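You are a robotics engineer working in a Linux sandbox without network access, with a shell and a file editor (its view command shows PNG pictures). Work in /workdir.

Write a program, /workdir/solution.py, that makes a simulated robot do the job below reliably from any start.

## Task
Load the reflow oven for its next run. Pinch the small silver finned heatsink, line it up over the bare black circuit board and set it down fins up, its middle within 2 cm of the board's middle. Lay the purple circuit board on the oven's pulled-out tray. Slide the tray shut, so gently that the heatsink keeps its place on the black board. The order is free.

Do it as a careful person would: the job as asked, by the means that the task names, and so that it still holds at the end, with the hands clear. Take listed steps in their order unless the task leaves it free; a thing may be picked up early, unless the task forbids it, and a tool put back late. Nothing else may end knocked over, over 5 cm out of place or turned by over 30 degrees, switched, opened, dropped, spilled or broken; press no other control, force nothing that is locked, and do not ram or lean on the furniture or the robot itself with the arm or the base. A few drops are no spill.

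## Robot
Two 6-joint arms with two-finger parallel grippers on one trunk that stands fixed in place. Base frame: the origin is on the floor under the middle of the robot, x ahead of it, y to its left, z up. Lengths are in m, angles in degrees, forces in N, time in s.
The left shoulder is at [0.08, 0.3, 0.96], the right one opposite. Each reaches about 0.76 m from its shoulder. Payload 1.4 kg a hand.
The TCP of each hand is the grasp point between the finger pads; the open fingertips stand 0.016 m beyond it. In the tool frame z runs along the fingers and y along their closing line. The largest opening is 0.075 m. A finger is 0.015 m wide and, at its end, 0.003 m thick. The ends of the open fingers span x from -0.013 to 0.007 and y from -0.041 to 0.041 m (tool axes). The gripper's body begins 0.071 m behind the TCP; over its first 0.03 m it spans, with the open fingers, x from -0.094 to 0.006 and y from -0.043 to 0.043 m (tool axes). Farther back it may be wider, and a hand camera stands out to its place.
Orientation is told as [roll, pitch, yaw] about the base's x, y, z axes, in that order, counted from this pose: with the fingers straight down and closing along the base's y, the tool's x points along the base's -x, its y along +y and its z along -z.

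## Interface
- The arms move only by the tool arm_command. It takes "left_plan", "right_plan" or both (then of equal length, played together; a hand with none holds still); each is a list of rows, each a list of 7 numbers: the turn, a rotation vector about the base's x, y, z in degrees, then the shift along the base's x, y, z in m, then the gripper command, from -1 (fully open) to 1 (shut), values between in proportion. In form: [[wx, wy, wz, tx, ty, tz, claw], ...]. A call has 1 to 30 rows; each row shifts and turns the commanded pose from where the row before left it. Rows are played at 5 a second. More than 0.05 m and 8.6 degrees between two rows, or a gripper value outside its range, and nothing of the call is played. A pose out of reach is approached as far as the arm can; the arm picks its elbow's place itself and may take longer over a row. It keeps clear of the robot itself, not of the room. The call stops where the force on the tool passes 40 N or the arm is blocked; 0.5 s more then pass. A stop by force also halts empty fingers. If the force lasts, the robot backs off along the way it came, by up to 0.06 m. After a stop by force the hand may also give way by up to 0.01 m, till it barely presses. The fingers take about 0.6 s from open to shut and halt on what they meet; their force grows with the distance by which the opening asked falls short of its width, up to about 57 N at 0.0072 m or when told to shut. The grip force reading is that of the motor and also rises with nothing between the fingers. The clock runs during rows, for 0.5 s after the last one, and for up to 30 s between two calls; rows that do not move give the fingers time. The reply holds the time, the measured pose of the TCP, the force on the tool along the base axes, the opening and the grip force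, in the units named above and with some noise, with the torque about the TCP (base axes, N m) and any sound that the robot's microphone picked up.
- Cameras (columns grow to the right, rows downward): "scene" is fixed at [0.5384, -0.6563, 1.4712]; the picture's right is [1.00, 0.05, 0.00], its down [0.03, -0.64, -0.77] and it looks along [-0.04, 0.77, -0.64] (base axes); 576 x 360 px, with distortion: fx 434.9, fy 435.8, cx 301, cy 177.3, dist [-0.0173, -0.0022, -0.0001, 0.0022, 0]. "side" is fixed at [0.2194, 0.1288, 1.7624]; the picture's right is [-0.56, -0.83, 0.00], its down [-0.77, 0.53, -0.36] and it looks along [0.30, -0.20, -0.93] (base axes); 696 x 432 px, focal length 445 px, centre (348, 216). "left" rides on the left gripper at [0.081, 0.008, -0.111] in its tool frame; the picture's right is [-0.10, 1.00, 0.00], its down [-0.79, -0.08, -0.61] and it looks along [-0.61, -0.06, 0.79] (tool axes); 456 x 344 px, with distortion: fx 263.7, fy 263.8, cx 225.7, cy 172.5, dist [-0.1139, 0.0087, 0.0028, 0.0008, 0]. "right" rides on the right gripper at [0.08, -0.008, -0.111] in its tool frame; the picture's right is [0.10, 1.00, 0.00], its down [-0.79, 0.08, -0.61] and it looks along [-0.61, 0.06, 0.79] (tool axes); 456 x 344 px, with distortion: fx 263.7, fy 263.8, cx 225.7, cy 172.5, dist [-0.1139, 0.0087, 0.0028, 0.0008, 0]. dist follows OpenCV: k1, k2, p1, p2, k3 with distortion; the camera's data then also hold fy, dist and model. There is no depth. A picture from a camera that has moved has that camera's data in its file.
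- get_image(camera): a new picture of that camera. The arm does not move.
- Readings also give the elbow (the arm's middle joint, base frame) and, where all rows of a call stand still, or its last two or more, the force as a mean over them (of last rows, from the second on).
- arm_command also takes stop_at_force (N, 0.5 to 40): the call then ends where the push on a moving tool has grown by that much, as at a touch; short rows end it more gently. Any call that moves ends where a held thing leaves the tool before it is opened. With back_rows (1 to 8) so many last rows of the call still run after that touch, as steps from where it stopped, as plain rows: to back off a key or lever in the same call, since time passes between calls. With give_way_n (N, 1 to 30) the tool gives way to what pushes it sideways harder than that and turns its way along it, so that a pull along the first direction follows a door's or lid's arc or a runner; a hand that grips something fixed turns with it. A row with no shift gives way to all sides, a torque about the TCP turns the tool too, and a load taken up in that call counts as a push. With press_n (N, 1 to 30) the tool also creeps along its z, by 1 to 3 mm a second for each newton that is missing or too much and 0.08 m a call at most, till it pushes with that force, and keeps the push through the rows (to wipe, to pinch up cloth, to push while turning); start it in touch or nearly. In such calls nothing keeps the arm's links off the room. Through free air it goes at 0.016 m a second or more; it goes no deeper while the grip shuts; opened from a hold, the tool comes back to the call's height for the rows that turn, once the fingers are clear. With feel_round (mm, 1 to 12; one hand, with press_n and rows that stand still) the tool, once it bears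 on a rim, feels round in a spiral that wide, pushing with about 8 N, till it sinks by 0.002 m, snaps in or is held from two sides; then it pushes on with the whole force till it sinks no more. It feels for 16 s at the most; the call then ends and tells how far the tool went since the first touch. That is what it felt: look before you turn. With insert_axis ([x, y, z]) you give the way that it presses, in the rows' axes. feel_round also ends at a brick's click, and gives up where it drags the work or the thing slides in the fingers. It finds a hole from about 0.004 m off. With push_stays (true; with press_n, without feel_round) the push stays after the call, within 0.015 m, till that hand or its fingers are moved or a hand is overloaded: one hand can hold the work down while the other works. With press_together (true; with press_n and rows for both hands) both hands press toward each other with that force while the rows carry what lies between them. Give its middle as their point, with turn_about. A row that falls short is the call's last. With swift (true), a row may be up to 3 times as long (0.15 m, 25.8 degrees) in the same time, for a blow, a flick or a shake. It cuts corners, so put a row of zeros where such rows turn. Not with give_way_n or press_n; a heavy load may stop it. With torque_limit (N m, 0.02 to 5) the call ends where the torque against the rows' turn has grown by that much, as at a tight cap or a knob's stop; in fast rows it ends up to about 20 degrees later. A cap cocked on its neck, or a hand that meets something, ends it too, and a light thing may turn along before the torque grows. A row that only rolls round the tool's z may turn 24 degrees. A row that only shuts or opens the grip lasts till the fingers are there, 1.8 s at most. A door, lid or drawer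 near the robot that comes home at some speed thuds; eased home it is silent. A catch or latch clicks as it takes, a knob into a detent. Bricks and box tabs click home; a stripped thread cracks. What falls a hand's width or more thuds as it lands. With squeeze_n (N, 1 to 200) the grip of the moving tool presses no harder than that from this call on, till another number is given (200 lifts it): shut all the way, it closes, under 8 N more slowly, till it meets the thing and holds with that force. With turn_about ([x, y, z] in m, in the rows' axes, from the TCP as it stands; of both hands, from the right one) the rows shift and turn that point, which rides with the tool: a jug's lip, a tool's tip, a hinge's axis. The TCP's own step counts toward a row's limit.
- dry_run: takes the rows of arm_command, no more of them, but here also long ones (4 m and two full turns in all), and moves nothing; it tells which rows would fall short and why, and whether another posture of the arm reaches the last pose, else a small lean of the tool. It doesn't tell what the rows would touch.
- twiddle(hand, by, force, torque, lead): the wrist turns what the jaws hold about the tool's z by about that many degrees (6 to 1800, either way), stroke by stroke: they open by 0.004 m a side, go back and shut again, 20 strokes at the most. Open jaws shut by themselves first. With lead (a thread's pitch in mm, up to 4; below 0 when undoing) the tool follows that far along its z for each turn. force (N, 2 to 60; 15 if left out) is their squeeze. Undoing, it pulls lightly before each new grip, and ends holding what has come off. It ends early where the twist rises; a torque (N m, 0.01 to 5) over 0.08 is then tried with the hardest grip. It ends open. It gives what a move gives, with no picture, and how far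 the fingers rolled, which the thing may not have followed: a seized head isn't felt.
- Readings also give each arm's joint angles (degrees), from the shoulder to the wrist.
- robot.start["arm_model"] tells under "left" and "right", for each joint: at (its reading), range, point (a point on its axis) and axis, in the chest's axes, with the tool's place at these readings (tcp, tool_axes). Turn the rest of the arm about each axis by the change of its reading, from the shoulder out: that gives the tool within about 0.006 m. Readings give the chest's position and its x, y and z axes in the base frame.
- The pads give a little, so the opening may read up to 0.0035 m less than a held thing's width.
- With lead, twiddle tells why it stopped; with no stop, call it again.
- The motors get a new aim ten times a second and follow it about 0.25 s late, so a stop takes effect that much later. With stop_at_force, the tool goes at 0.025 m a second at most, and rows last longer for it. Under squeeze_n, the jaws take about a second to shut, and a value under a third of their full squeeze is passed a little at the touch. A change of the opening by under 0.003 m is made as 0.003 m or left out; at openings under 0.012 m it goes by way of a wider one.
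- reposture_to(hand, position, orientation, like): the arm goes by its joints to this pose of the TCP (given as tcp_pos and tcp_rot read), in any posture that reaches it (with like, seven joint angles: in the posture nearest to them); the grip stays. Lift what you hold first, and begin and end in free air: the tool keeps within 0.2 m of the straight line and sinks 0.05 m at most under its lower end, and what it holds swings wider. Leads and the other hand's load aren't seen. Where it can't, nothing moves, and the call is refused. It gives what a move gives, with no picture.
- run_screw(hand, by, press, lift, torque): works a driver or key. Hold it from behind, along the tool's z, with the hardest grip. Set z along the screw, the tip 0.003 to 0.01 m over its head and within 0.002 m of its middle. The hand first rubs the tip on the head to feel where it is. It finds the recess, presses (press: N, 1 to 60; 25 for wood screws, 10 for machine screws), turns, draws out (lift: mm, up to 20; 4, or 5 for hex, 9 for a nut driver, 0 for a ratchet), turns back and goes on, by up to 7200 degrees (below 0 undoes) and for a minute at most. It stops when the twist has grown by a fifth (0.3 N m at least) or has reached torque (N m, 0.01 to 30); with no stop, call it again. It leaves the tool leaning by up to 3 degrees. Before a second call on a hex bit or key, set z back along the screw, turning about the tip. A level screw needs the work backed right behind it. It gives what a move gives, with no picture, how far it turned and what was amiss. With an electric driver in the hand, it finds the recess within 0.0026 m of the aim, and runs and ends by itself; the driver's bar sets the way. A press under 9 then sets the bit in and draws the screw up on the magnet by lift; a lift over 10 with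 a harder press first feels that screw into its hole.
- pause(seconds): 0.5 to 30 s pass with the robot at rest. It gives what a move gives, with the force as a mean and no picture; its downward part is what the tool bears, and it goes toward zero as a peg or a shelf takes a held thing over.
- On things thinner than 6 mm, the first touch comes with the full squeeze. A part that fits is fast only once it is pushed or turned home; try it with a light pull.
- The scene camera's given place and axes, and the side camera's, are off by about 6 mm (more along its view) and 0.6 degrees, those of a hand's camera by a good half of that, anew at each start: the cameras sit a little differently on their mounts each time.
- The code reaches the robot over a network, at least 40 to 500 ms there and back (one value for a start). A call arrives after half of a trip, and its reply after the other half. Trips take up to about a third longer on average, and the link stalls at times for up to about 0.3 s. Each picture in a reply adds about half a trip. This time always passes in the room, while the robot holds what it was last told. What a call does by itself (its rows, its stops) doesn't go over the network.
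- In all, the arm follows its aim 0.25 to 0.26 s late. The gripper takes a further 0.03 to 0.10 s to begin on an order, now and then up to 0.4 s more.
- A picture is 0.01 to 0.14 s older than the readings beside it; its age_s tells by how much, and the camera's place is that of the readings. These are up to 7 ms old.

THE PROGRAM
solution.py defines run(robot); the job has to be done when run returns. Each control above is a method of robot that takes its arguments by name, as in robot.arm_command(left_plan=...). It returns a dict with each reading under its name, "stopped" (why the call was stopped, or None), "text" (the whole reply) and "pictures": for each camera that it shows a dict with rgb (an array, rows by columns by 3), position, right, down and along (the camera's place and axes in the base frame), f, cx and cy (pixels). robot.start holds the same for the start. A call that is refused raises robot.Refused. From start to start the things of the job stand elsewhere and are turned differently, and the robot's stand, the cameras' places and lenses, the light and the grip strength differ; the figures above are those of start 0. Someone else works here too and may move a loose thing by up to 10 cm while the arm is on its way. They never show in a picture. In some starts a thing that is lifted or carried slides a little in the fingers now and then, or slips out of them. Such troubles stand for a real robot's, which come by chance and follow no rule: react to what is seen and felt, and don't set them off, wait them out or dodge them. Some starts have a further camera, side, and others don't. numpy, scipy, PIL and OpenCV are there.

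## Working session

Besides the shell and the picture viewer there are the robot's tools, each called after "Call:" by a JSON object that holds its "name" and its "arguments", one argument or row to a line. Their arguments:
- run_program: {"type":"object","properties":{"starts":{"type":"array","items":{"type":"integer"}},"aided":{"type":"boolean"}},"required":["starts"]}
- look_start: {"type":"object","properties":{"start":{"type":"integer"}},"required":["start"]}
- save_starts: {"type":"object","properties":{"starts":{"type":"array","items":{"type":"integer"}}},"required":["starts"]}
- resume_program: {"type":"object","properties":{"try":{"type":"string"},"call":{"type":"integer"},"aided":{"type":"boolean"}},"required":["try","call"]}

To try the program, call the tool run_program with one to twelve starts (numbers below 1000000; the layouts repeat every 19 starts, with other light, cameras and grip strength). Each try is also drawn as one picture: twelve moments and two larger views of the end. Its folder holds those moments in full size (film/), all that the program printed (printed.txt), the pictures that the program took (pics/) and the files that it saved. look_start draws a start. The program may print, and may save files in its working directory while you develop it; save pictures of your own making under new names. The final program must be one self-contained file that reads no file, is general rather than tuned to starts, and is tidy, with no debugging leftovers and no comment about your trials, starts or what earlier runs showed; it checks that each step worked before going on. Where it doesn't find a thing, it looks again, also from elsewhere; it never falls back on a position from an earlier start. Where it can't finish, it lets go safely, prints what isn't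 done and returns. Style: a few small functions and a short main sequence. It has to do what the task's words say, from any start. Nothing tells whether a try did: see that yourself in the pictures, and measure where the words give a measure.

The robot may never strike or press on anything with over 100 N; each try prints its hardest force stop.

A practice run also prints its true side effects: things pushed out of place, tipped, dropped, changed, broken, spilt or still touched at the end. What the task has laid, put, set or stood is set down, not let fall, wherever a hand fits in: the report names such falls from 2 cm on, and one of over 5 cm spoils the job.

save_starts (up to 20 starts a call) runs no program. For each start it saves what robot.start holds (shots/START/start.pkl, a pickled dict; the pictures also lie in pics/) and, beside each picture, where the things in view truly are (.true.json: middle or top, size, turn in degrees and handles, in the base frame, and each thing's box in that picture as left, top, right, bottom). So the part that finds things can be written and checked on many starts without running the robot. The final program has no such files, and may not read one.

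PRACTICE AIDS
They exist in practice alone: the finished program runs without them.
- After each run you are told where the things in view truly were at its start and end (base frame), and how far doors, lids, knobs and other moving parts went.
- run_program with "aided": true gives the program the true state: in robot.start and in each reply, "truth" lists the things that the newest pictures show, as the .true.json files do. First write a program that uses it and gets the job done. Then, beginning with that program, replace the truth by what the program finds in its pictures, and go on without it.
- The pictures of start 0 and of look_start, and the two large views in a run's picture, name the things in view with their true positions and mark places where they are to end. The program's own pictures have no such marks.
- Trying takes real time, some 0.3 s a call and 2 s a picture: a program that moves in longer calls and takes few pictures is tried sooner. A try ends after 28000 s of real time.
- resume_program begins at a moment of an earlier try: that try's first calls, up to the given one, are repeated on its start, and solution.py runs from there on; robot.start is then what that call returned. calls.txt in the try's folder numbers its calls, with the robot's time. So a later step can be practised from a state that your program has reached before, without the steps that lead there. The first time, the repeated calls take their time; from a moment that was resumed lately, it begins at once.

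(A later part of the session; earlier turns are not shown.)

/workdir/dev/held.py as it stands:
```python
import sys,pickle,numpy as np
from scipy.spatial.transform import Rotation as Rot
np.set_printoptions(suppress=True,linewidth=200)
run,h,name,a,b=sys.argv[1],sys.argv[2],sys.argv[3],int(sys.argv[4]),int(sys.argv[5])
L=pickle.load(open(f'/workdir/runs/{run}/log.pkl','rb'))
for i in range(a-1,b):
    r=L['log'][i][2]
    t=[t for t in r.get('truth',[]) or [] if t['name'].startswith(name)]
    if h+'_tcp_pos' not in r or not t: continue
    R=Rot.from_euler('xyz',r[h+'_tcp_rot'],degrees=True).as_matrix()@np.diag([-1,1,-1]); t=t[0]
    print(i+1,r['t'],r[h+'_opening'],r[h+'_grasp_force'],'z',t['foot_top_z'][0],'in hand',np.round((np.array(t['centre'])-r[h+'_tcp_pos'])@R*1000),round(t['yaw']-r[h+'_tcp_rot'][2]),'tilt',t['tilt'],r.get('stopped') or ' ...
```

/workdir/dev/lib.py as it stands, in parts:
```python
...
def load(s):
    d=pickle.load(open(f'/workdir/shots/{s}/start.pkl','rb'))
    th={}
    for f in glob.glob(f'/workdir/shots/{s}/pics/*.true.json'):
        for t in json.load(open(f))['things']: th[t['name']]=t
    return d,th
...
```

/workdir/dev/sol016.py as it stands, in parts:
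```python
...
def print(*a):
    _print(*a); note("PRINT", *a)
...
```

```bash
cd /workdir/dev; grep -v "  reg\|search" ../runs/016_start37/notes.txt | grep -A42 "PRELUDE" | cut -c1-150
```

```text
[51] PRELUDE DONE heatsink [ -32 -191  850][97] wanted [ -32 -143  850][97] true [ -30 -143  861][96]
[57] travel right [-314 -325 1050][ 0 20  0] off [-2  2 -3][ 0 -1  0] least 15
[64] travel right [ -47 -223  934][-5 22  0] off [-1  0  0][0 0 0] least 38
[65]   measure heats False q0.42 [ -32 -191  850][97] true [ -30 -143  861][96]
[65]   measure heats True q0.90 dep41 d21 moved [ 3  1 -6] [ 0.3 -0.2] [ -30 -143  850][95] true [ -30 -143  861][96]
[65] plan left purple board free head 180 [  5.84    0.005  44.264   0.759   0.033   0.079 -52.875   0.682   0.62    0.729] cost 1.63 gaps 13 13
[69] travel right [-314 -325 1050][ 0 20  0] off [-4 -1 -4][ 0 -1  0] least 25
[72] travel left [-221  121  941][-59  30   0] off [-2  1 -3][ 0 -1 -1] least 42
[73]   measure purpl True q0.92 dep38 d23 moved [ 0  0 -1] [-0.5 -0.6] [-168  102  850][109] true [-170  102  857][109]
[74] opening left 32 -> 32
[76] travel left [-202  129  910][-66  44   0] off [ 1 -1  6][0 1 1] least 36
[77]   measure purpl True q0.87 dep27 d19 moved [ 0  0 -1] [-0.2  0.2] [-168  101  850][109] true [-170  102  857][109]
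[82] creep left (0, 0, -1) off [-1  3 -2][0 0 0] wound 0
[84] creep left (0, 0, -1) off [1 0 1][0 0 0] wound 0
[84] lower left [-192  100  870][-66  44   0] off [1 0 0][0 0 0]
[85] opening left 0 -> 10
[88] creep left (0, 0, 1) off [-1  1  3][ 0 -1  0] wound 0
[92] lift [-213  111  915][-65  44   0] [-188  111  850][109] true [-195  113  902][115]
[92] PRINT Looking again: no clear way for the left hand.
[95] travel left [-222  139  910][-66  44   0] off [ 1 -8 -1][0 0 0] least 23
[101] creep left (0, 0, -1) off [-2  2 -1][ 0  0 -1] wound 0
[106] creep left (0, 0, -1) off [ 4 -1 13][0 1 1] wound 7
[107] lower left [-212  110  870][-66  44   0] off [ 4 -2 -2][0 1 1]
[108] opening left 30 -> 30
[111] creep left (0, 0, 1) off [-2  1  3][ 0 -1  0] wound 0
[113] opening left 75 -> 75
[116] travel left [-314  335 1050][ 0 20  0] off [0 2 3][0 0 0] least 57
[123] travel right [ -13 -225  936][40 36  0] off [ 2 -6  2][-1  0  0] least 43
[124]   measure heats True q0.72 dep30 d23 moved [ 1  1 -3] [-0.6  0. ] [ -30 -144  850][96] true [ -30 -143  861][96]
[124] plan left purple board free head 180 [  0.028   0.007  38.211   0.035   0.005   0.081 -68.93    0.096   0.495   0.272] cost 1.33 gaps 14 14
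[127] travel right [-314 -325 1050][ 0 20  0] off [-4 -1 -4][ 0 -1  0] least 45
[130] travel left [-229  132  937][-61  30   0] off [0 1 1][0 0 0] least 48
[131]   measure purpl True q0.88 dep41 d23 moved [-1  1  1] [-0.8 -0.2] [-186  112  850][114] true [-188  112  857][115]
[132] opening left 32 -> 32
[135] travel left [-211  112  911][-66  38   0] off [ 0 -1 -1][0 0 0] least 29
[136]   measure purpl True q0.74 dep35 d17 moved [-1  1  1] [-0.6  0.2] [-185  112  850][114] true [-188  112  857][115]
[145] creep left (0, 0, -1) off [0 0 0][0 0 0] wound 0
[147] creep left (0, 0, -1) off [ 0  0 -1][0 0 0] wound 0
[147] lower left [-209  110  871][-66  38   0] off [ 0  0 -2][0 0 0]
[148] opening left 0 -> 10
[151] creep left (0, 0, 1) off [-4  1  2][ 0 -1 -1] wound 0
[155] lift [-227  117  913][-66  37   0] [-200  117  850][114] true [-208  116  901][115]
[155] PRINT Looking again: no clear way for the left hand.
```

```bash
cd /workdir/dev && for s in 13 4; do python held.py 016_start$s left light 16 33 | awk '{print $1,$2,$3}' | tr '\n' ';' ; echo; python - $s <<'EOF'
import pickle,sys,numpy as np
L=pickle.load(open(f'/workdir/runs/016_start{sys.argv[1]}/log.pkl','rb')); last=None
for i,(n,kw,r) in enumerate(L['log']):
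    for t in r.get('truth',[]) or []:
        if t['name']=='lighting board' and 'left_tcp_pos' in r and i>14:
            print(i+1,r['t'],np.round(np.array(t['centre'][:2])*1000),np.round((np.array(r['left_tcp_pos'])-t['centre'])*1000),end=' | ')
print()
EOF
done
```

```text
17 21.6 0.0749;18 24.5 0.0749;19 26.3 0.0749;21 31.1 0.0284;22 33.0 0.0284;23 34.5 0.0284;24 35.7 0.0284;26 37.1 0.0284;27 38.7 0.0284;28 40.5 0.0284;29 42.0 0.0284;30 43.2 0.0284;31 44.4 0.0284;32 45.7 0.0284;33 47.7 0.0;
17 21.6 [604. 242.] [-263.   88.  149.] | 18 24.5 [604. 242.] [-106.   85.   94.] | 19 26.3 [604. 242.] [-23.  64.  78.] | 21 31.1 [604. 242.] [-23.  64.  78.] | 22 33.0 [629. 185.] [-60. 118.  65.] | 23 34.5 [640. 161.] [-68. 144.  67.] | 24 35.7 [640. 161.] [-56. 150.  54.] | 26 37.1 [640. 161.] [-57. 155.  49.] | 27 38.7 [640. 161.] [-46. 137.  29.] | 28 40.5 [640. 161.] [-43. 131.  24.] | 29 42.0 [640. 161.] [-40. 126.  20.] | 30 43.2 [640. 161.] [-39. 125.  16.] | 31 44.4 [640. 161.] [-36. 123.  14.] | 32 45.7 [640. 161.] [-36. 122.   9.] | 33 47.7 [640. 161.] [-38. 121.   9.] | 
17 27.5 0.0751;18 29.9 0.0751;19 32.3 0.0751;21 37.8 0.0265;22 40.3 0.0265;23 41.8 0.0265;24 43.4 0.0265;26 45.5 0.0265;27 46.8 0.0265;28 48.5 0.0265;29 50.2 0.0265;30 51.7 0.0265;31 53.2 0.0265;32 54.6 0.0265;33 56.3 0.0265;
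17 27.5 [444. 306.] [-136.   39.  166.] | 18 29.9 [444. 306.] [-73.  68. 120.] | 19 32.3 [444. 306.] [-4. 60. 87.] | 21 37.8 [444. 306.] [-3. 60. 87.] | 22 40.3 [444. 306.] [ 6. 46. 79.] | 23 41.8 [451. 244.] [  2. 107.  68.] | 24 43.4 [453. 228.] [ -2. 119.  57.] | 26 45.5 [453. 228.] [ -4. 118.  57.] | 27 46.8 [453. 228.] [ -3. 118.  58.] | 28 48.5 [453. 228.] [-11. 119.  34.] | 29 50.2 [453. 228.] [-14. 119.  32.] | 30 51.7 [453. 228.] [-15. 121.  27.] | 31 53.2 [453. 228.] [-16. 121.  25.] | 32 54.6 [453. 228.] [-16. 121.  22.] | 33 56.3 [453. 228.] [-16. 121.  20.] | 34 58.6 [453. 228.] [-16. 122.  19.] | 
```

```bash
cd /workdir/dev && ls && cat mk.sh && wc -l p*.py && cat p1_model.py
```

```text
calls.py
cam.py
cam2.py
chk.py
core0.py
dist.py
e1.py
e2.py
e3.py
ed.py
feas.py
fitbox.py
held.py
herr.py
inhand.py
kin.py
lib.py
mc.pkl
mc.py
mc2.py
mc3.py
mk.sh
mq.py
p1_model.py
p2_vision.py
p3_robot.py
p4_task.py
p9_debug.py
patches.py
pre_fric.py
pre_under.py
push.py
rect.py
reg.py
replay.py
rig.py
rshow.py
show.py
slide.py
sol.py
sol008.py
sol012.py
sol013.py
sol016.py
sumry.py
t1.py
t2.py
tm.py
tp.py
tri.py
tv.py
ut.py
#!/bin/bash
cd /workdir/dev
cat p1_model.py p2_vision.py p3_robot.py p4_task.py > sol.py
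if [ "$1" = final ]; then cp sol.py ../solution.py; else cat sol.py p9_debug.py > ../solution.py; fi
if [ "$1" = noside ]; then echo "HIDE_SIDE = True" >> ../solution.py; fi
python -c "import ast;ast.parse(open('/workdir/solution.py').read())"
  186 p1_model.py
  328 p2_vision.py
  271 p3_robot.py
  532 p4_task.py
   87 p9_debug.py
   14 patches.py
   27 pre_fric.py
   18 pre_under.py
   14 push.py
 1477 total
"""Loads the reflow oven: heatsink onto the black board, purple board onto the tray, tray shut.

Work is done in the cell frame: its origin is on the floor under the middle of the pulled-out tray,
x runs into the oven, y to the left and z up. A hand pose is [x, y, z, yaw, pitch, roll]: pitch
leans the fingers forward from straight down, roll tilts their closing line. A part lies at a place
[x, y, z of its foot, yaw].
"""
import copy
import itertools
from contextlib import suppress
from dataclasses import dataclass, field, replace

import cv2
import numpy as np
from scipy import ndimage
from scipy.spatial.transform import Rotation

# ---------------------------------------------------------------- the cell and the robot

BENCH_Z, TRAY_Z, BOARD_THICKNESS, TRAVEL = 0.85, 0.886, 0.0016, 0.2

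# Tints weigh a picture's red, green, blue and roughness; a thing outweighs its surroundings in its tint.
WHITE, DARK, BROWN, BLUE = (1, 0, 0, 0), (-1, 0, 0, 0), (1, 0, -1, 0), (-1, 0, 1, 0)
PURPLE, GREEN, YELLOW = (1, -1.4, 0.4, 0), (-0.7, 1.4, -0.7, 0), (1, 0.4, -1, 0)
GOLD, FINNED = (0.6, 0.6, -0.4, 0), (0.6, 0, -0.45, 1.5)

# Boxes as (low corner, high corner, tint).
BENCH = ((-0.2, -0.8, 0.82), (0.5, 0.8, BENCH_Z), BLUE)
PANEL = ((-0.116, -0.167, 0.863), (-0.1025, 0.167, 0.969), WHITE)
TRAY = ((-0.103, -0.15, 0.882), (0.102, 0.15, TRAY_Z), BROWN)
UNDER_TRAY = ((-0.103, -0.15, BENCH_Z), TRAY[1], BROWN)
HANDLE = ((-0.158, -0.07, 0.894), (-0.116, 0.07, 0.906), DARK)
WINDOW = ((-0.1165, -0.069, 0.932), (-0.116, 0.069, 0.959), DARK)
OVEN_FRONT = [
    ((0.0995, -0.16, 0.981), (0.10, 0.16, 1.0545), DARK),       # fascia
    ((0.099, 0.003, 1.006), (0.10, 0.136, 1.038), DARK),        # display
    ((0.0995, -0.158, 0.884), (0.10, 0.158, 0.962), DARK),      # mouth
]
LANDMARKS = [
    ((0.10, -0.1695, 0.858), (0.40, 0.1695, 1.06), WHITE),      # oven
    ((0.0405, -0.469, 0.855), (0.279, -0.291, 0.88), WHITE),    # microscope base
    ((-0.08, 0.301, 0.857), (0.12, 0.539, 0.871), WHITE),       # stencil printer base
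    BENCH,
]
KEEP_OUT = [
    ((0.082, -0.135, 1.005), (0.10, -0.035, 1.04)),             # oven controls
    ((0.06, -0.455, 0.88), (0.09, -0.30, 0.895)),               # microscope controls
    ((0.11, -0.43, 0.95), (0.28, -0.33, 1.18)),                 # microscope head
    ((-0.095, 0.325, 0.87), (0.12, 0.515, 0.90)),               # stencil frame
    ((-0.04, 0.465, 0.90), (0.08, 0.515, 0.94)),                # squeegee
    ((-0.11, -0.70, 0.85), (0.15, -0.59, 0.875)),               # crimper base
    ((0.04, -0.68, 0.85), (0.15, -0.51, 0.91)),                 # crimper feed
    ((-0.04, -0.675, 0.88), (0.15, -0.625, 1.05)),              # crimper head
    ((-0.17, -0.67, 1.0), (-0.04, -0.63, 1.16)),                # crimper lever
]
TRUNK = ((-0.1, -0.42, 0.78), (0.175, 0.42, 0.87))              # in the base frame
UPPER_ARM, FOREARM, WRIST_LINK = 0.264, 0.252, 0.074
WRIST = np.array([-0.044, 0.0, -0.166])                         # in the tool frame
EYE = np.array([0.08, 0.0, -0.111])                             # the hand's camera
EYE_AXES = np.array([[0, 0.79, -0.61], [1, 0, 0], [0, 0.61, 0.79]])     # across, away from the fingers, along
PINCH = np.array([-0.003, 0.0, 0.008])                          # where the pads take a low thing
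FINGERS_DOWN = np.diag([-1.0, 1.0, -1.0])
MAX_OPENING = 0.075
FIXED_CAMERAS = ("scene", "side")

# Covariances of a pose's error, as [shift, turn in radians].
CAMERA_DOUBT = np.diag([0.008] * 3 + [0.01] * 3) ** 2
FIRST_DOUBT = np.diag([0.012] * 3 + [0.05] * 3) ** 2            # a hand before its first look
LEAST_DOUBT = np.diag([0.002] * 3 + [0.008] * 3) ** 2
DRIFT = np.diag([0.007] * 3 + [0.04] * 3) ** 2                  # what a metre of travel adds
RANDOM = np.random.default_rng(0)


def grid(*axes):
    return np.array(list(itertools.product(*axes)), float)


def turn_z(points, degrees):
    """Turns points about the vertical; the angles broadcast against the points."""
    points = np.asarray(points, float)
    c, s = np.cos(np.radians(degrees)), np.sin(np.radians(degrees))
    x, y, z = points[..., 0], points[..., 1], points[..., 2]
    return np.stack(np.broadcast_arrays(c * x - s * y, s * x + c * y, z), -1)


def wrap(degrees):
    return (degrees + 180) % 360 - 180


def tool_axes(poses):
    """Rotation matrices whose columns are the tool's x, y and z."""
    angles = poses[..., [3, 5, 4]].reshape(-1, 3) * [1, 1, -1]
    turns = Rotation.from_euler("ZXY", angles, degrees=True).as_matrix()
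    return turns.reshape(poses.shape[:-1] + (3, 3)) @ FINGERS_DOWN


def optimise(cost, low, high, first, rounds, seeds=()):
    """Evolutionary search within bounds; returns the cheapest parameters and their cost."""
    low, high = np.array(low, float), np.array(high, float)
    tries = np.clip(np.vstack([RANDOM.uniform(low, high, (first, len(low))), *seeds]), low, high)
    values, brood = cost(tries), max(first // 4, 40)
    for spread in np.geomspace(0.2, 0.015, rounds):
        keep = np.argsort(values)[:max(brood // 8, 6)]
        steps = RANDOM.normal(0, spread, (brood, len(low))) * (RANDOM.random((brood, len(low))) < 0.6)
        young = np.clip(tries[RANDOM.choice(keep, brood)] + steps * (high - low), low, high)
        tries, values = np.vstack([tries[keep], young]), np.r_[values[keep], cost(young)]
    return tries[values.argmin()], values.min()


def risk(gaps, scale=0.006):
    """The cost of a set of clearances: 1 for each that is nil, fading as it grows."""
    return (np.exp(-np.maximum(gaps, 0) / scale) + 10 * np.maximum(-gaps, 0) / scale).sum(-1)


def box_distance(points, boxes):
    """Signed distance from each point to the nearest box, up to 0.1 m."""
    coords = np.moveaxis(points, -1, 0).astype(np.float32, order="C")
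    nearest = np.full(points.shape[:-1], 0.1, np.float32)
    least, most = coords.reshape(3, -1).min(1) - 0.1, coords.reshape(3, -1).max(1) + 0.1
    for low, high, *_ in boxes:
        if (low > most).any() or (high < least).any():
            continue
        x, y, z = (np.maximum(float(a) - c, c - float(b)) for c, a, b in zip(coords, low, high))
        inside = np.minimum(np.maximum(np.maximum(x, y), z), 0)
        outside = np.sqrt(np.maximum(x, 0) ** 2 + np.maximum(y, 0) ** 2 + np.maximum(z, 0) ** 2)
        nearest = np.minimum(nearest, inside + outside)
    return nearest


def hand_balls(side, opening):
    """The hand as balls [x, y, z, radius] in the tool frame, less the very tips of the fingers."""
    housing = np.array([0.0895, 0.009 * side, -0.1225])
    balls = [(*housing, 0.014)]
    balls += [(*housing + turn_z(EYE_AXES @ corner, 6 * side), 0.001) for corner in grid(*[(-0.0095, 0.0095)] * 3)]
    balls += [(x, 0.008 * side, -0.121, 0.006) for x in np.arange(-0.01, 0.08, 0.012)]
    balls += [(-0.044, 0, z, 0.032) for z in (-0.115, -0.14, -0.165, -0.19)]
    balls += [(x, y, z, 0) for x, y, z in grid((-0.094, 0.006), np.linspace(-0.045, 0.045, 5), (-0.06, -0.09))]
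    balls += [(x, y, -0.09, 0) for x, y in grid((-0.07, -0.044, -0.02), (-0.045, 0.045))]
    for z, front, thickness in ((0.003, -0.02, 0.008), (-0.012, -0.04, 0.015), (-0.027, -0.065, 0.021),
                                (-0.042, -0.088, 0.027), (-0.06, -0.088, 0.03)):
        for x, sign in grid(np.linspace(front, 0.007, int(-front / 0.02) + 1), (-1, 0, 1)):
            balls.append((x, sign * (opening / 2 + thickness), z, 0))
    return np.array(balls)


def hand_hulls(opening):
    """Convex sets of tool-frame points that together cover the hand."""
    finger = [(0.007, 0.016, 0.003), (-0.013, 0.016, 0.003), (0.007, -0.04, 0.03), (-0.088, -0.04, 0.022),
              (0.007, -0.06, 0.032), (-0.088, -0.06, 0.022)]
    hulls = [np.array([(x, sign * (opening / 2 + out), z) for x, z, thickness in finger for out in (0, thickness)])
             for sign in (-1, 1)]
    return hulls + [grid((-0.094, 0.003), (-0.045, 0.045), (-0.069, -0.101))]


def fingertips(opening):
    return grid((-0.013, 0.007), (-opening / 2 - 0.003, opening / 2 + 0.003), (0.016,))


def arm_posture(side, tcp, axes):
    """For base-frame tool poses: the reserve of reach (m; below 0 is out of reach) and the arm's balls."""
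    def dot(a, b):
        return (a * b).sum(-1)

    up = np.array([0.0, 0.0, 1.0])
    column = np.array([0.06, 0.3 * side, 0.96])
    wrist = tcp + axes @ WRIST
    ahead = (wrist - column) * [1, 1, 0]
    ahead /= np.linalg.norm(ahead, axis=-1, keepdims=True)
    across = np.cross(up, ahead)
    sideways = dot(axes[..., 2], across)
    link = axes[..., 2] - sideways[..., None] * across
    link /= np.linalg.norm(link, axis=-1, keepdims=True) + 1e-9
    motor = np.cross(link, across)
    knuckle, shoulder = wrist - WRIST_LINK * link, column + 0.02 * ahead
    out, rise = dot(knuckle - shoulder, ahead), (knuckle - shoulder)[..., 2]
    span = np.hypot(out, rise)
    bend = np.arccos(np.clip((span ** 2 - UPPER_ARM ** 2 - FOREARM ** 2) / (2 * UPPER_ARM * FOREARM), -1, 1))
    lean = np.arctan2(out, rise) - np.arctan2(FOREARM * np.sin(bend), UPPER_ARM + FOREARM * np.cos(bend))
    elbow = shoulder + UPPER_ARM * (np.sin(lean)[..., None] * ahead + np.cos(lean)[..., None] * up)
    nod = wrap(np.degrees(np.arctan2(dot(link, ahead), link[..., 2]) - lean - bend) - 13.7)
    swing = np.degrees(np.arcsin(np.clip(sideways, -1, 1)))
    roll = np.degrees(np.arccos(np.clip(-dot(motor, axes[..., 0]), -1, 1)))
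    joint_room = np.min([88 - abs(nod), 80 - abs(swing), 118 - roll, 150 - np.degrees(bend)], 0)
    reserve = np.minimum(UPPER_ARM + FOREARM - span, 0.0015 * joint_room)
    centres = [wrist + 0.06 * motor, wrist + 0.035 * motor, knuckle, 0.7 * knuckle + 0.3 * elbow]
    return reserve, np.stack(centres, -2), np.array([0.037, 0.04, 0.043, 0.04])
```

```bash
cd /workdir/dev && cat p3_robot.py
```

```text
# ---------------------------------------------------------------- the cell as seen, and the hands

NO_LOAD = np.zeros((0, 3))


class Setback(Exception):
    """A step did not work out; the job may go on after a fresh look."""


def camera_pose(picture):
    axes = np.array([picture["right"], picture["down"], picture["along"]]).T
    return np.array(picture["position"]), Rotation.from_matrix(axes).as_matrix()


class Cell:
    """Where the oven stands, what lies around it, and the cameras and hands that work there."""

    def __init__(self, robot, origin):
        self.robot, self.origin = robot, origin[:3]
        self.turn = Rotation.from_euler("z", origin[3], degrees=True).as_matrix()
        self.slid = 0.0
        self.parts = self.heatsink, self.black, self.purple = make_heatsink(), *make_boards()
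        self.heatsink.base = self.black
        self.hands = [Hand(self, "left", 1), Hand(self, "right", -1)]
        self.cameras = {name: None for name in FIXED_CAMERAS if name in robot.start["pictures"]}

    def from_base(self, points):
        return (points - self.origin) @ self.turn

    def to_base(self, points):
        return points @ self.turn.T + self.origin

    def on_drawer(self, *boxes):
        """The boxes as far as the drawer has slid."""
        step = [self.slid, 0, 0]
        return [(np.add(low, step), np.add(high, step), tint) for low, high, tint in boxes]

    def tray(self):
        """The low and high corner of what is out of the oven of the tray's top."""
        return np.add(TRAY[0][:2], (self.slid, 0)), np.array(TRAY[1][:2])

    def landmarks(self):
        return LANDMARKS + OVEN_FRONT + self.on_drawer(PANEL, TRAY, WINDOW)

    def fixtures(self):
        return LANDMARKS + KEEP_OUT + self.on_drawer(PANEL, TRAY, HANDLE)

    def distance(self, points, skip=()):
        """From each point to the nearest fixture or part, the space under the tray, or the robot's trunk."""
        boxes = self.fixtures() + self.on_drawer(UNDER_TRAY) + [self.from_base(np.array(TRUNK))]
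        gaps = [part.distance(points) for part in self.parts if part.place is not None and part not in skip]
        return np.min([box_distance(points, boxes), *gaps], 0)

    def snap(self, camera):
        return self.robot.get_image(camera=camera)["pictures"][camera]

    def mask_arms(self, view, owner=None):
        for hand in self.hands:
            for hull in hand_hulls(hand.opening) + ([hand.load] if len(hand.load) else []):
                view.cover(hand.tcp + hull @ hand.axes.T, 0.003 if hand is owner else 0.008)
            if hand is not owner:
                for ends, radius in hand.limbs():
                    view.cover(np.array(ends), radius)

    def look(self):
        """Fresh views from the fixed cameras; each is registered to the landmarks once."""
        views = []
        for name, pose in self.cameras.items():
            picture = self.snap(name)
            eye, axes = camera_pose(picture)
            view = View(picture, *(pose or (self.from_base(eye), self.turn.T @ axes)))
            self.mask_arms(view)
            if pose is None:
                view = view.register(self.landmarks(), view.eye, CAMERA_DOUBT)[0]
                self.cameras[name] = (view.eye, view.axes) if view.registered else None
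            views.append(view)
        return views


class Hand:
    """One arm. Its readings are corrected by what its camera sees of the landmarks."""

    def __init__(self, cell, name, side):
        self.cell, self.name, self.side = cell, name, side
        self.shift, self.twist, self.doubt = np.zeros(3), np.eye(3), FIRST_DOUBT
        self.claw, self.load, self.poor_views = -1.0, NO_LOAD, []
        self.read(cell.robot.start)

    def read(self, reply):
        turn = Rotation.from_euler("xyz", reply[self.name + "_tcp_rot"], degrees=True).as_matrix()
        self.tcp = self.cell.from_base(np.array(reply[self.name + "_tcp_pos"])) + self.shift
        self.axes = self.twist @ self.cell.turn.T @ turn @ FINGERS_DOWN
        self.elbow = self.cell.from_base(np.array(reply[self.name + "_elbow"]))
        self.opening = reply[self.name + "_opening"]

    @property
    def pose(self):
        yaw, roll, pitch = Rotation.from_matrix(self.axes @ FINGERS_DOWN).as_euler("ZXY", degrees=True)
        return np.r_[self.tcp, yaw, -pitch, roll]

    def arm(self, tcp, axes):
        """The reserve of reach and the arm's balls for true tool poses."""
        cell = self.cell
        reserve, centres, radii = arm_posture(self.side, cell.to_base(tcp - self.shift), cell.turn @ self.twist.T @ axes)
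        return reserve, cell.from_base(centres) + self.shift, radii

    def limbs(self):
        """The arm as (end points, radius) of capsules."""
        motor, _, knuckle, _ = self.arm(self.tcp, self.axes)[1]
        wrist, palm, eye = self.tcp + np.array([WRIST, [-0.044, 0, -0.1], EYE]) @ self.axes.T
        shoulder = self.cell.from_base(np.array([0.08, 0.3 * self.side, 0.96]))
        return [((shoulder, self.elbow), 0.06), ((self.elbow, knuckle), 0.055), ((knuckle, wrist, motor), 0.05),
                ((wrist, palm), 0.04), ((palm, eye), 0.025)]

    def gaps(self, poses, opening, skip=(), landing=False):
        """For each pose the clearances of hand, load and arm, and last the reserve of reach.

        At a landing the fingertips are meant to be near what is under them, so they count as raised.
        """
        tcp, axes = poses[..., :3], tool_axes(poses)
        reserve, centres, radii = self.arm(tcp, axes)
        balls = hand_balls(self.side, opening)
        ends = fingertips(opening) if landing else np.vstack([fingertips(opening), self.load])
        points = tcp[..., None, :] + np.vstack([balls[:, :3], ends]) @ np.swapaxes(axes, -1, -2)
        points[..., len(balls):, 2] += 0.02 * landing
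        gaps = self.cell.distance(np.concatenate([points, centres], -2), skip)
        return np.concatenate([gaps - np.r_[balls[:, 3], np.zeros(len(ends)), radii], reserve[..., None] / 2 - 0.002], -1)

    def look(self):
        """A view from the hand's camera, registered to the landmarks."""
        picture = self.cell.snap(self.name)
        eye, axes = camera_pose(picture)
        lever = self.cell.from_base(eye) + self.shift - self.tcp
        view = View(picture, self.tcp + self.twist @ lever, self.twist @ self.cell.turn.T @ axes)
        self.cell.mask_arms(view, self)
        view, error, doubt = view.register(self.cell.landmarks(), self.tcp, self.doubt + LEAST_DOUBT)
        self.correct(error, doubt)
        return view

    def correct(self, error, doubt):
        turn = Rotation.from_rotvec(error[3:]).as_matrix()
        self.shift, self.twist, self.doubt = self.shift + error[:3], turn @ self.twist, doubt
        self.tcp, self.axes = self.tcp + error[:3], turn @ self.axes

    def align(self, point, tilt, eye, expected, play):
        """Corrects the hand by a level surface that seemed, from the eye, to lie at this point and tilt.

        The surface may itself be off sideways by the play, or by more if the surprise is large. Returns where it lies.
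        """
        surprise, sight = np.r_[expected - point, -tilt[:2]], (point - eye) / np.linalg.norm(point - eye)
        wander = max(play, surprise[:2] @ surprise[:2] / 0.04) ** 2
        noise = np.diag([wander + 1e-6, wander + 1e-6, 1e-6, 0.02 ** 2, 0.02 ** 2])
        noise[:3, :3] += 0.0025 ** 2 * np.outer(sight, sight)
        slope, doubt = np.eye(6)[:5], 4 * self.doubt + LEAST_DOUBT
        slope[:3, 3:] = np.cross(point - self.tcp, np.eye(3))
        trust = np.linalg.inv(slope @ doubt @ slope.T + noise)
        gain = doubt @ slope.T @ trust
        self.correct(gain @ surprise, doubt - gain @ slope @ doubt)
        return expected[:2] - wander * (trust @ surprise)[:2]

    def play(self, rows, **options):
        """Plays rows of [turn, shift] in the base frame; raises a setback if the arm is stopped."""
        for first in range(0, len(rows), 30):
            plan = [[*map(float, row), self.claw] for row in rows[first:first + 30]]
            before = self.pose
            try:
                reply = self.cell.robot.arm_command(**{self.name + "_plan": plan}, **options)
            except self.cell.robot.Refused as refusal:
                raise Setback(f"a move of the {self.name} arm was refused: {refusal}") from refusal
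            for hand in self.cell.hands:
                hand.read(reply)
            self.doubt = self.doubt + DRIFT * stride(self.pose - before)
            if reply["stopped"]:
                raise Setback(f"the {self.name} arm was stopped: {reply['stopped']}")

    def move(self, change, speed):
        """Commands a straight move by this change of pose, counted from where the hand is now."""
        count = int(np.ceil(stride(change) / (0.2 * speed) + 1e-6))
        path = self.pose + np.minimum(np.arange(count + 2) / count, 1)[:, None] * change
        axes = self.cell.turn @ self.twist.T @ tool_axes(path)
        turns = Rotation.from_matrix(axes[1:] @ axes[:-1].transpose(0, 2, 1)).as_rotvec(degrees=True)
        self.play(np.c_[turns, np.diff(path[:, :3], axis=0) @ self.cell.turn.T])

    def reach(self, pose, within=0.003, speed=0.06):
        """Goes straight to the pose, making up for what the soft joints fall short; backs off if it is held up."""
        start, strain = self.pose, np.zeros(6)
        for _ in range(4):
            if stride(pose - self.pose, 600) < within:
                return
            self.move(pose - self.pose, speed)
            strain += pose - self.pose
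            if np.linalg.norm(strain[:3]) > 0.034:
                back = start - self.pose
                self.move(back * min(1, 0.03 / stride(back + 1e-6)) - strain, 0.06)
                raise Setback(f"the {self.name} hand was held up on its way")

    def glide(self, start, end, skip, speed):
        """Follows a straight leg, in pieces that are the shorter the less room there is."""
        room = self.gaps(np.linspace(start, end, 16), self.opening, skip)[:, :-1].min()
        if room < 0.03 and stride(end - start) > max(1.5 * room, 0.02):
            self.glide(start, (start + end) / 2, skip, speed)
            self.glide((start + end) / 2, end, skip, speed)
        else:
            self.reach(end, np.clip(0.35 * room, 0.003, 0.012), speed)

    def travel(self, goal, skip=(), speed=0.1):
        """Goes to the pose by a route that keeps clear of everything but the skipped parts."""
        start = self.pose
        blend = np.clip(1 - abs(np.linspace(0, 3, 34)[:, None] - np.arange(4)), 0, 1)

        def corners(bends):
            return np.linspace(start, goal, 4) + np.pad(bends.reshape(-1, 2, 5), ((0, 0), (1, 1), (0, 1)))

        def cost(bends):
            poses = blend @ corners(bends)
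            legs = stride(np.diff(poses, axis=1))
            danger = 2 * risk(self.gaps(poses, self.opening, skip), 0.009)
            if len(self.load):      # carried low and over the bench, in case it slips
                height = box_distance(poses[..., :3], [BENCH, TRAY])
                danger += 300 * (height - 0.045).clip(0) + 100 * (-0.15 - poses[..., 0]).clip(0)
            return (legs * (1 + danger[:, 1:] + danger[:, :-1])).sum(1)

        for least_play, effort in ((0.03, 200), (0.08, 400), (0.15, 800)):
            play = min(least_play + stride(goal - start), 0.15) * np.array([1, 1, 1, 250, 200] * 2)
            bends, _ = optimise(cost, -play, play, effort, 12, [np.zeros(10), play * ([0, 0, 0.5, 0, 0] * 2)])
            route = corners(bends)[0]
            least = self.gaps(blend @ route, self.opening, skip).min(1)
            if least.min() > min(least[0] - 0.003, max(least[-1], 0) - 0.003, 0.004):
                for leg in zip(route, route[1:]):
                    self.glide(*leg, skip, speed)
                return
        raise Setback(f"no clear way for the {self.name} hand")

    def creep(self, goal, way, give, step=0.004, speed=0.012, leeway=0.0):
        """Feels its way to the goal along a direction, step by step, steering back if it strays beyond the leeway.

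        A touch shows as command that does not turn into motion. Stops when that adds up to give, and returns it.
        """
        way, wound = np.array(way, float), 0.0
        while wound < give:
            gap = goal - self.pose
            ahead = gap[:3] @ way
            if ahead < 0.001:
                break
            length, before = np.clip(ahead, step / 2, step), self.tcp
            aside = gap - np.r_[ahead * way, 0, 0, 0]
            aside *= max(1 - leeway / (stride(aside) + 1e-9), 0) * (0.5 if wound < 0.003 else 0.2)
            self.move(aside + np.r_[length * way, 0, 0, 0], speed)
            moved = (self.tcp - before) @ way
            wound = 0.0 if moved > 0.6 * length else wound + length - moved
        return wound

    def set_opening(self, opening, **options):
        self.claw = 1 - 2 * opening / MAX_OPENING
        self.play(np.zeros((3, 6)), **options)

    def park(self):
        home = self.cell.from_base(np.array([0.28, 0.33 * self.side, 1.05]))
        if np.linalg.norm(home - self.tcp) > 0.03:
            self.travel(np.r_[home, 0, 20, 0], speed=0.15)


def stride(change, degrees=200):
    """The size of a change of pose in metres, with so many degrees counting as one."""
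    return np.sqrt((change[..., :3] ** 2).sum(-1) + (change[..., 3:] ** 2).sum(-1) / degrees ** 2)


def shifted(x, y, z):
    return np.array([x, y, z, 0, 0, 0])
```

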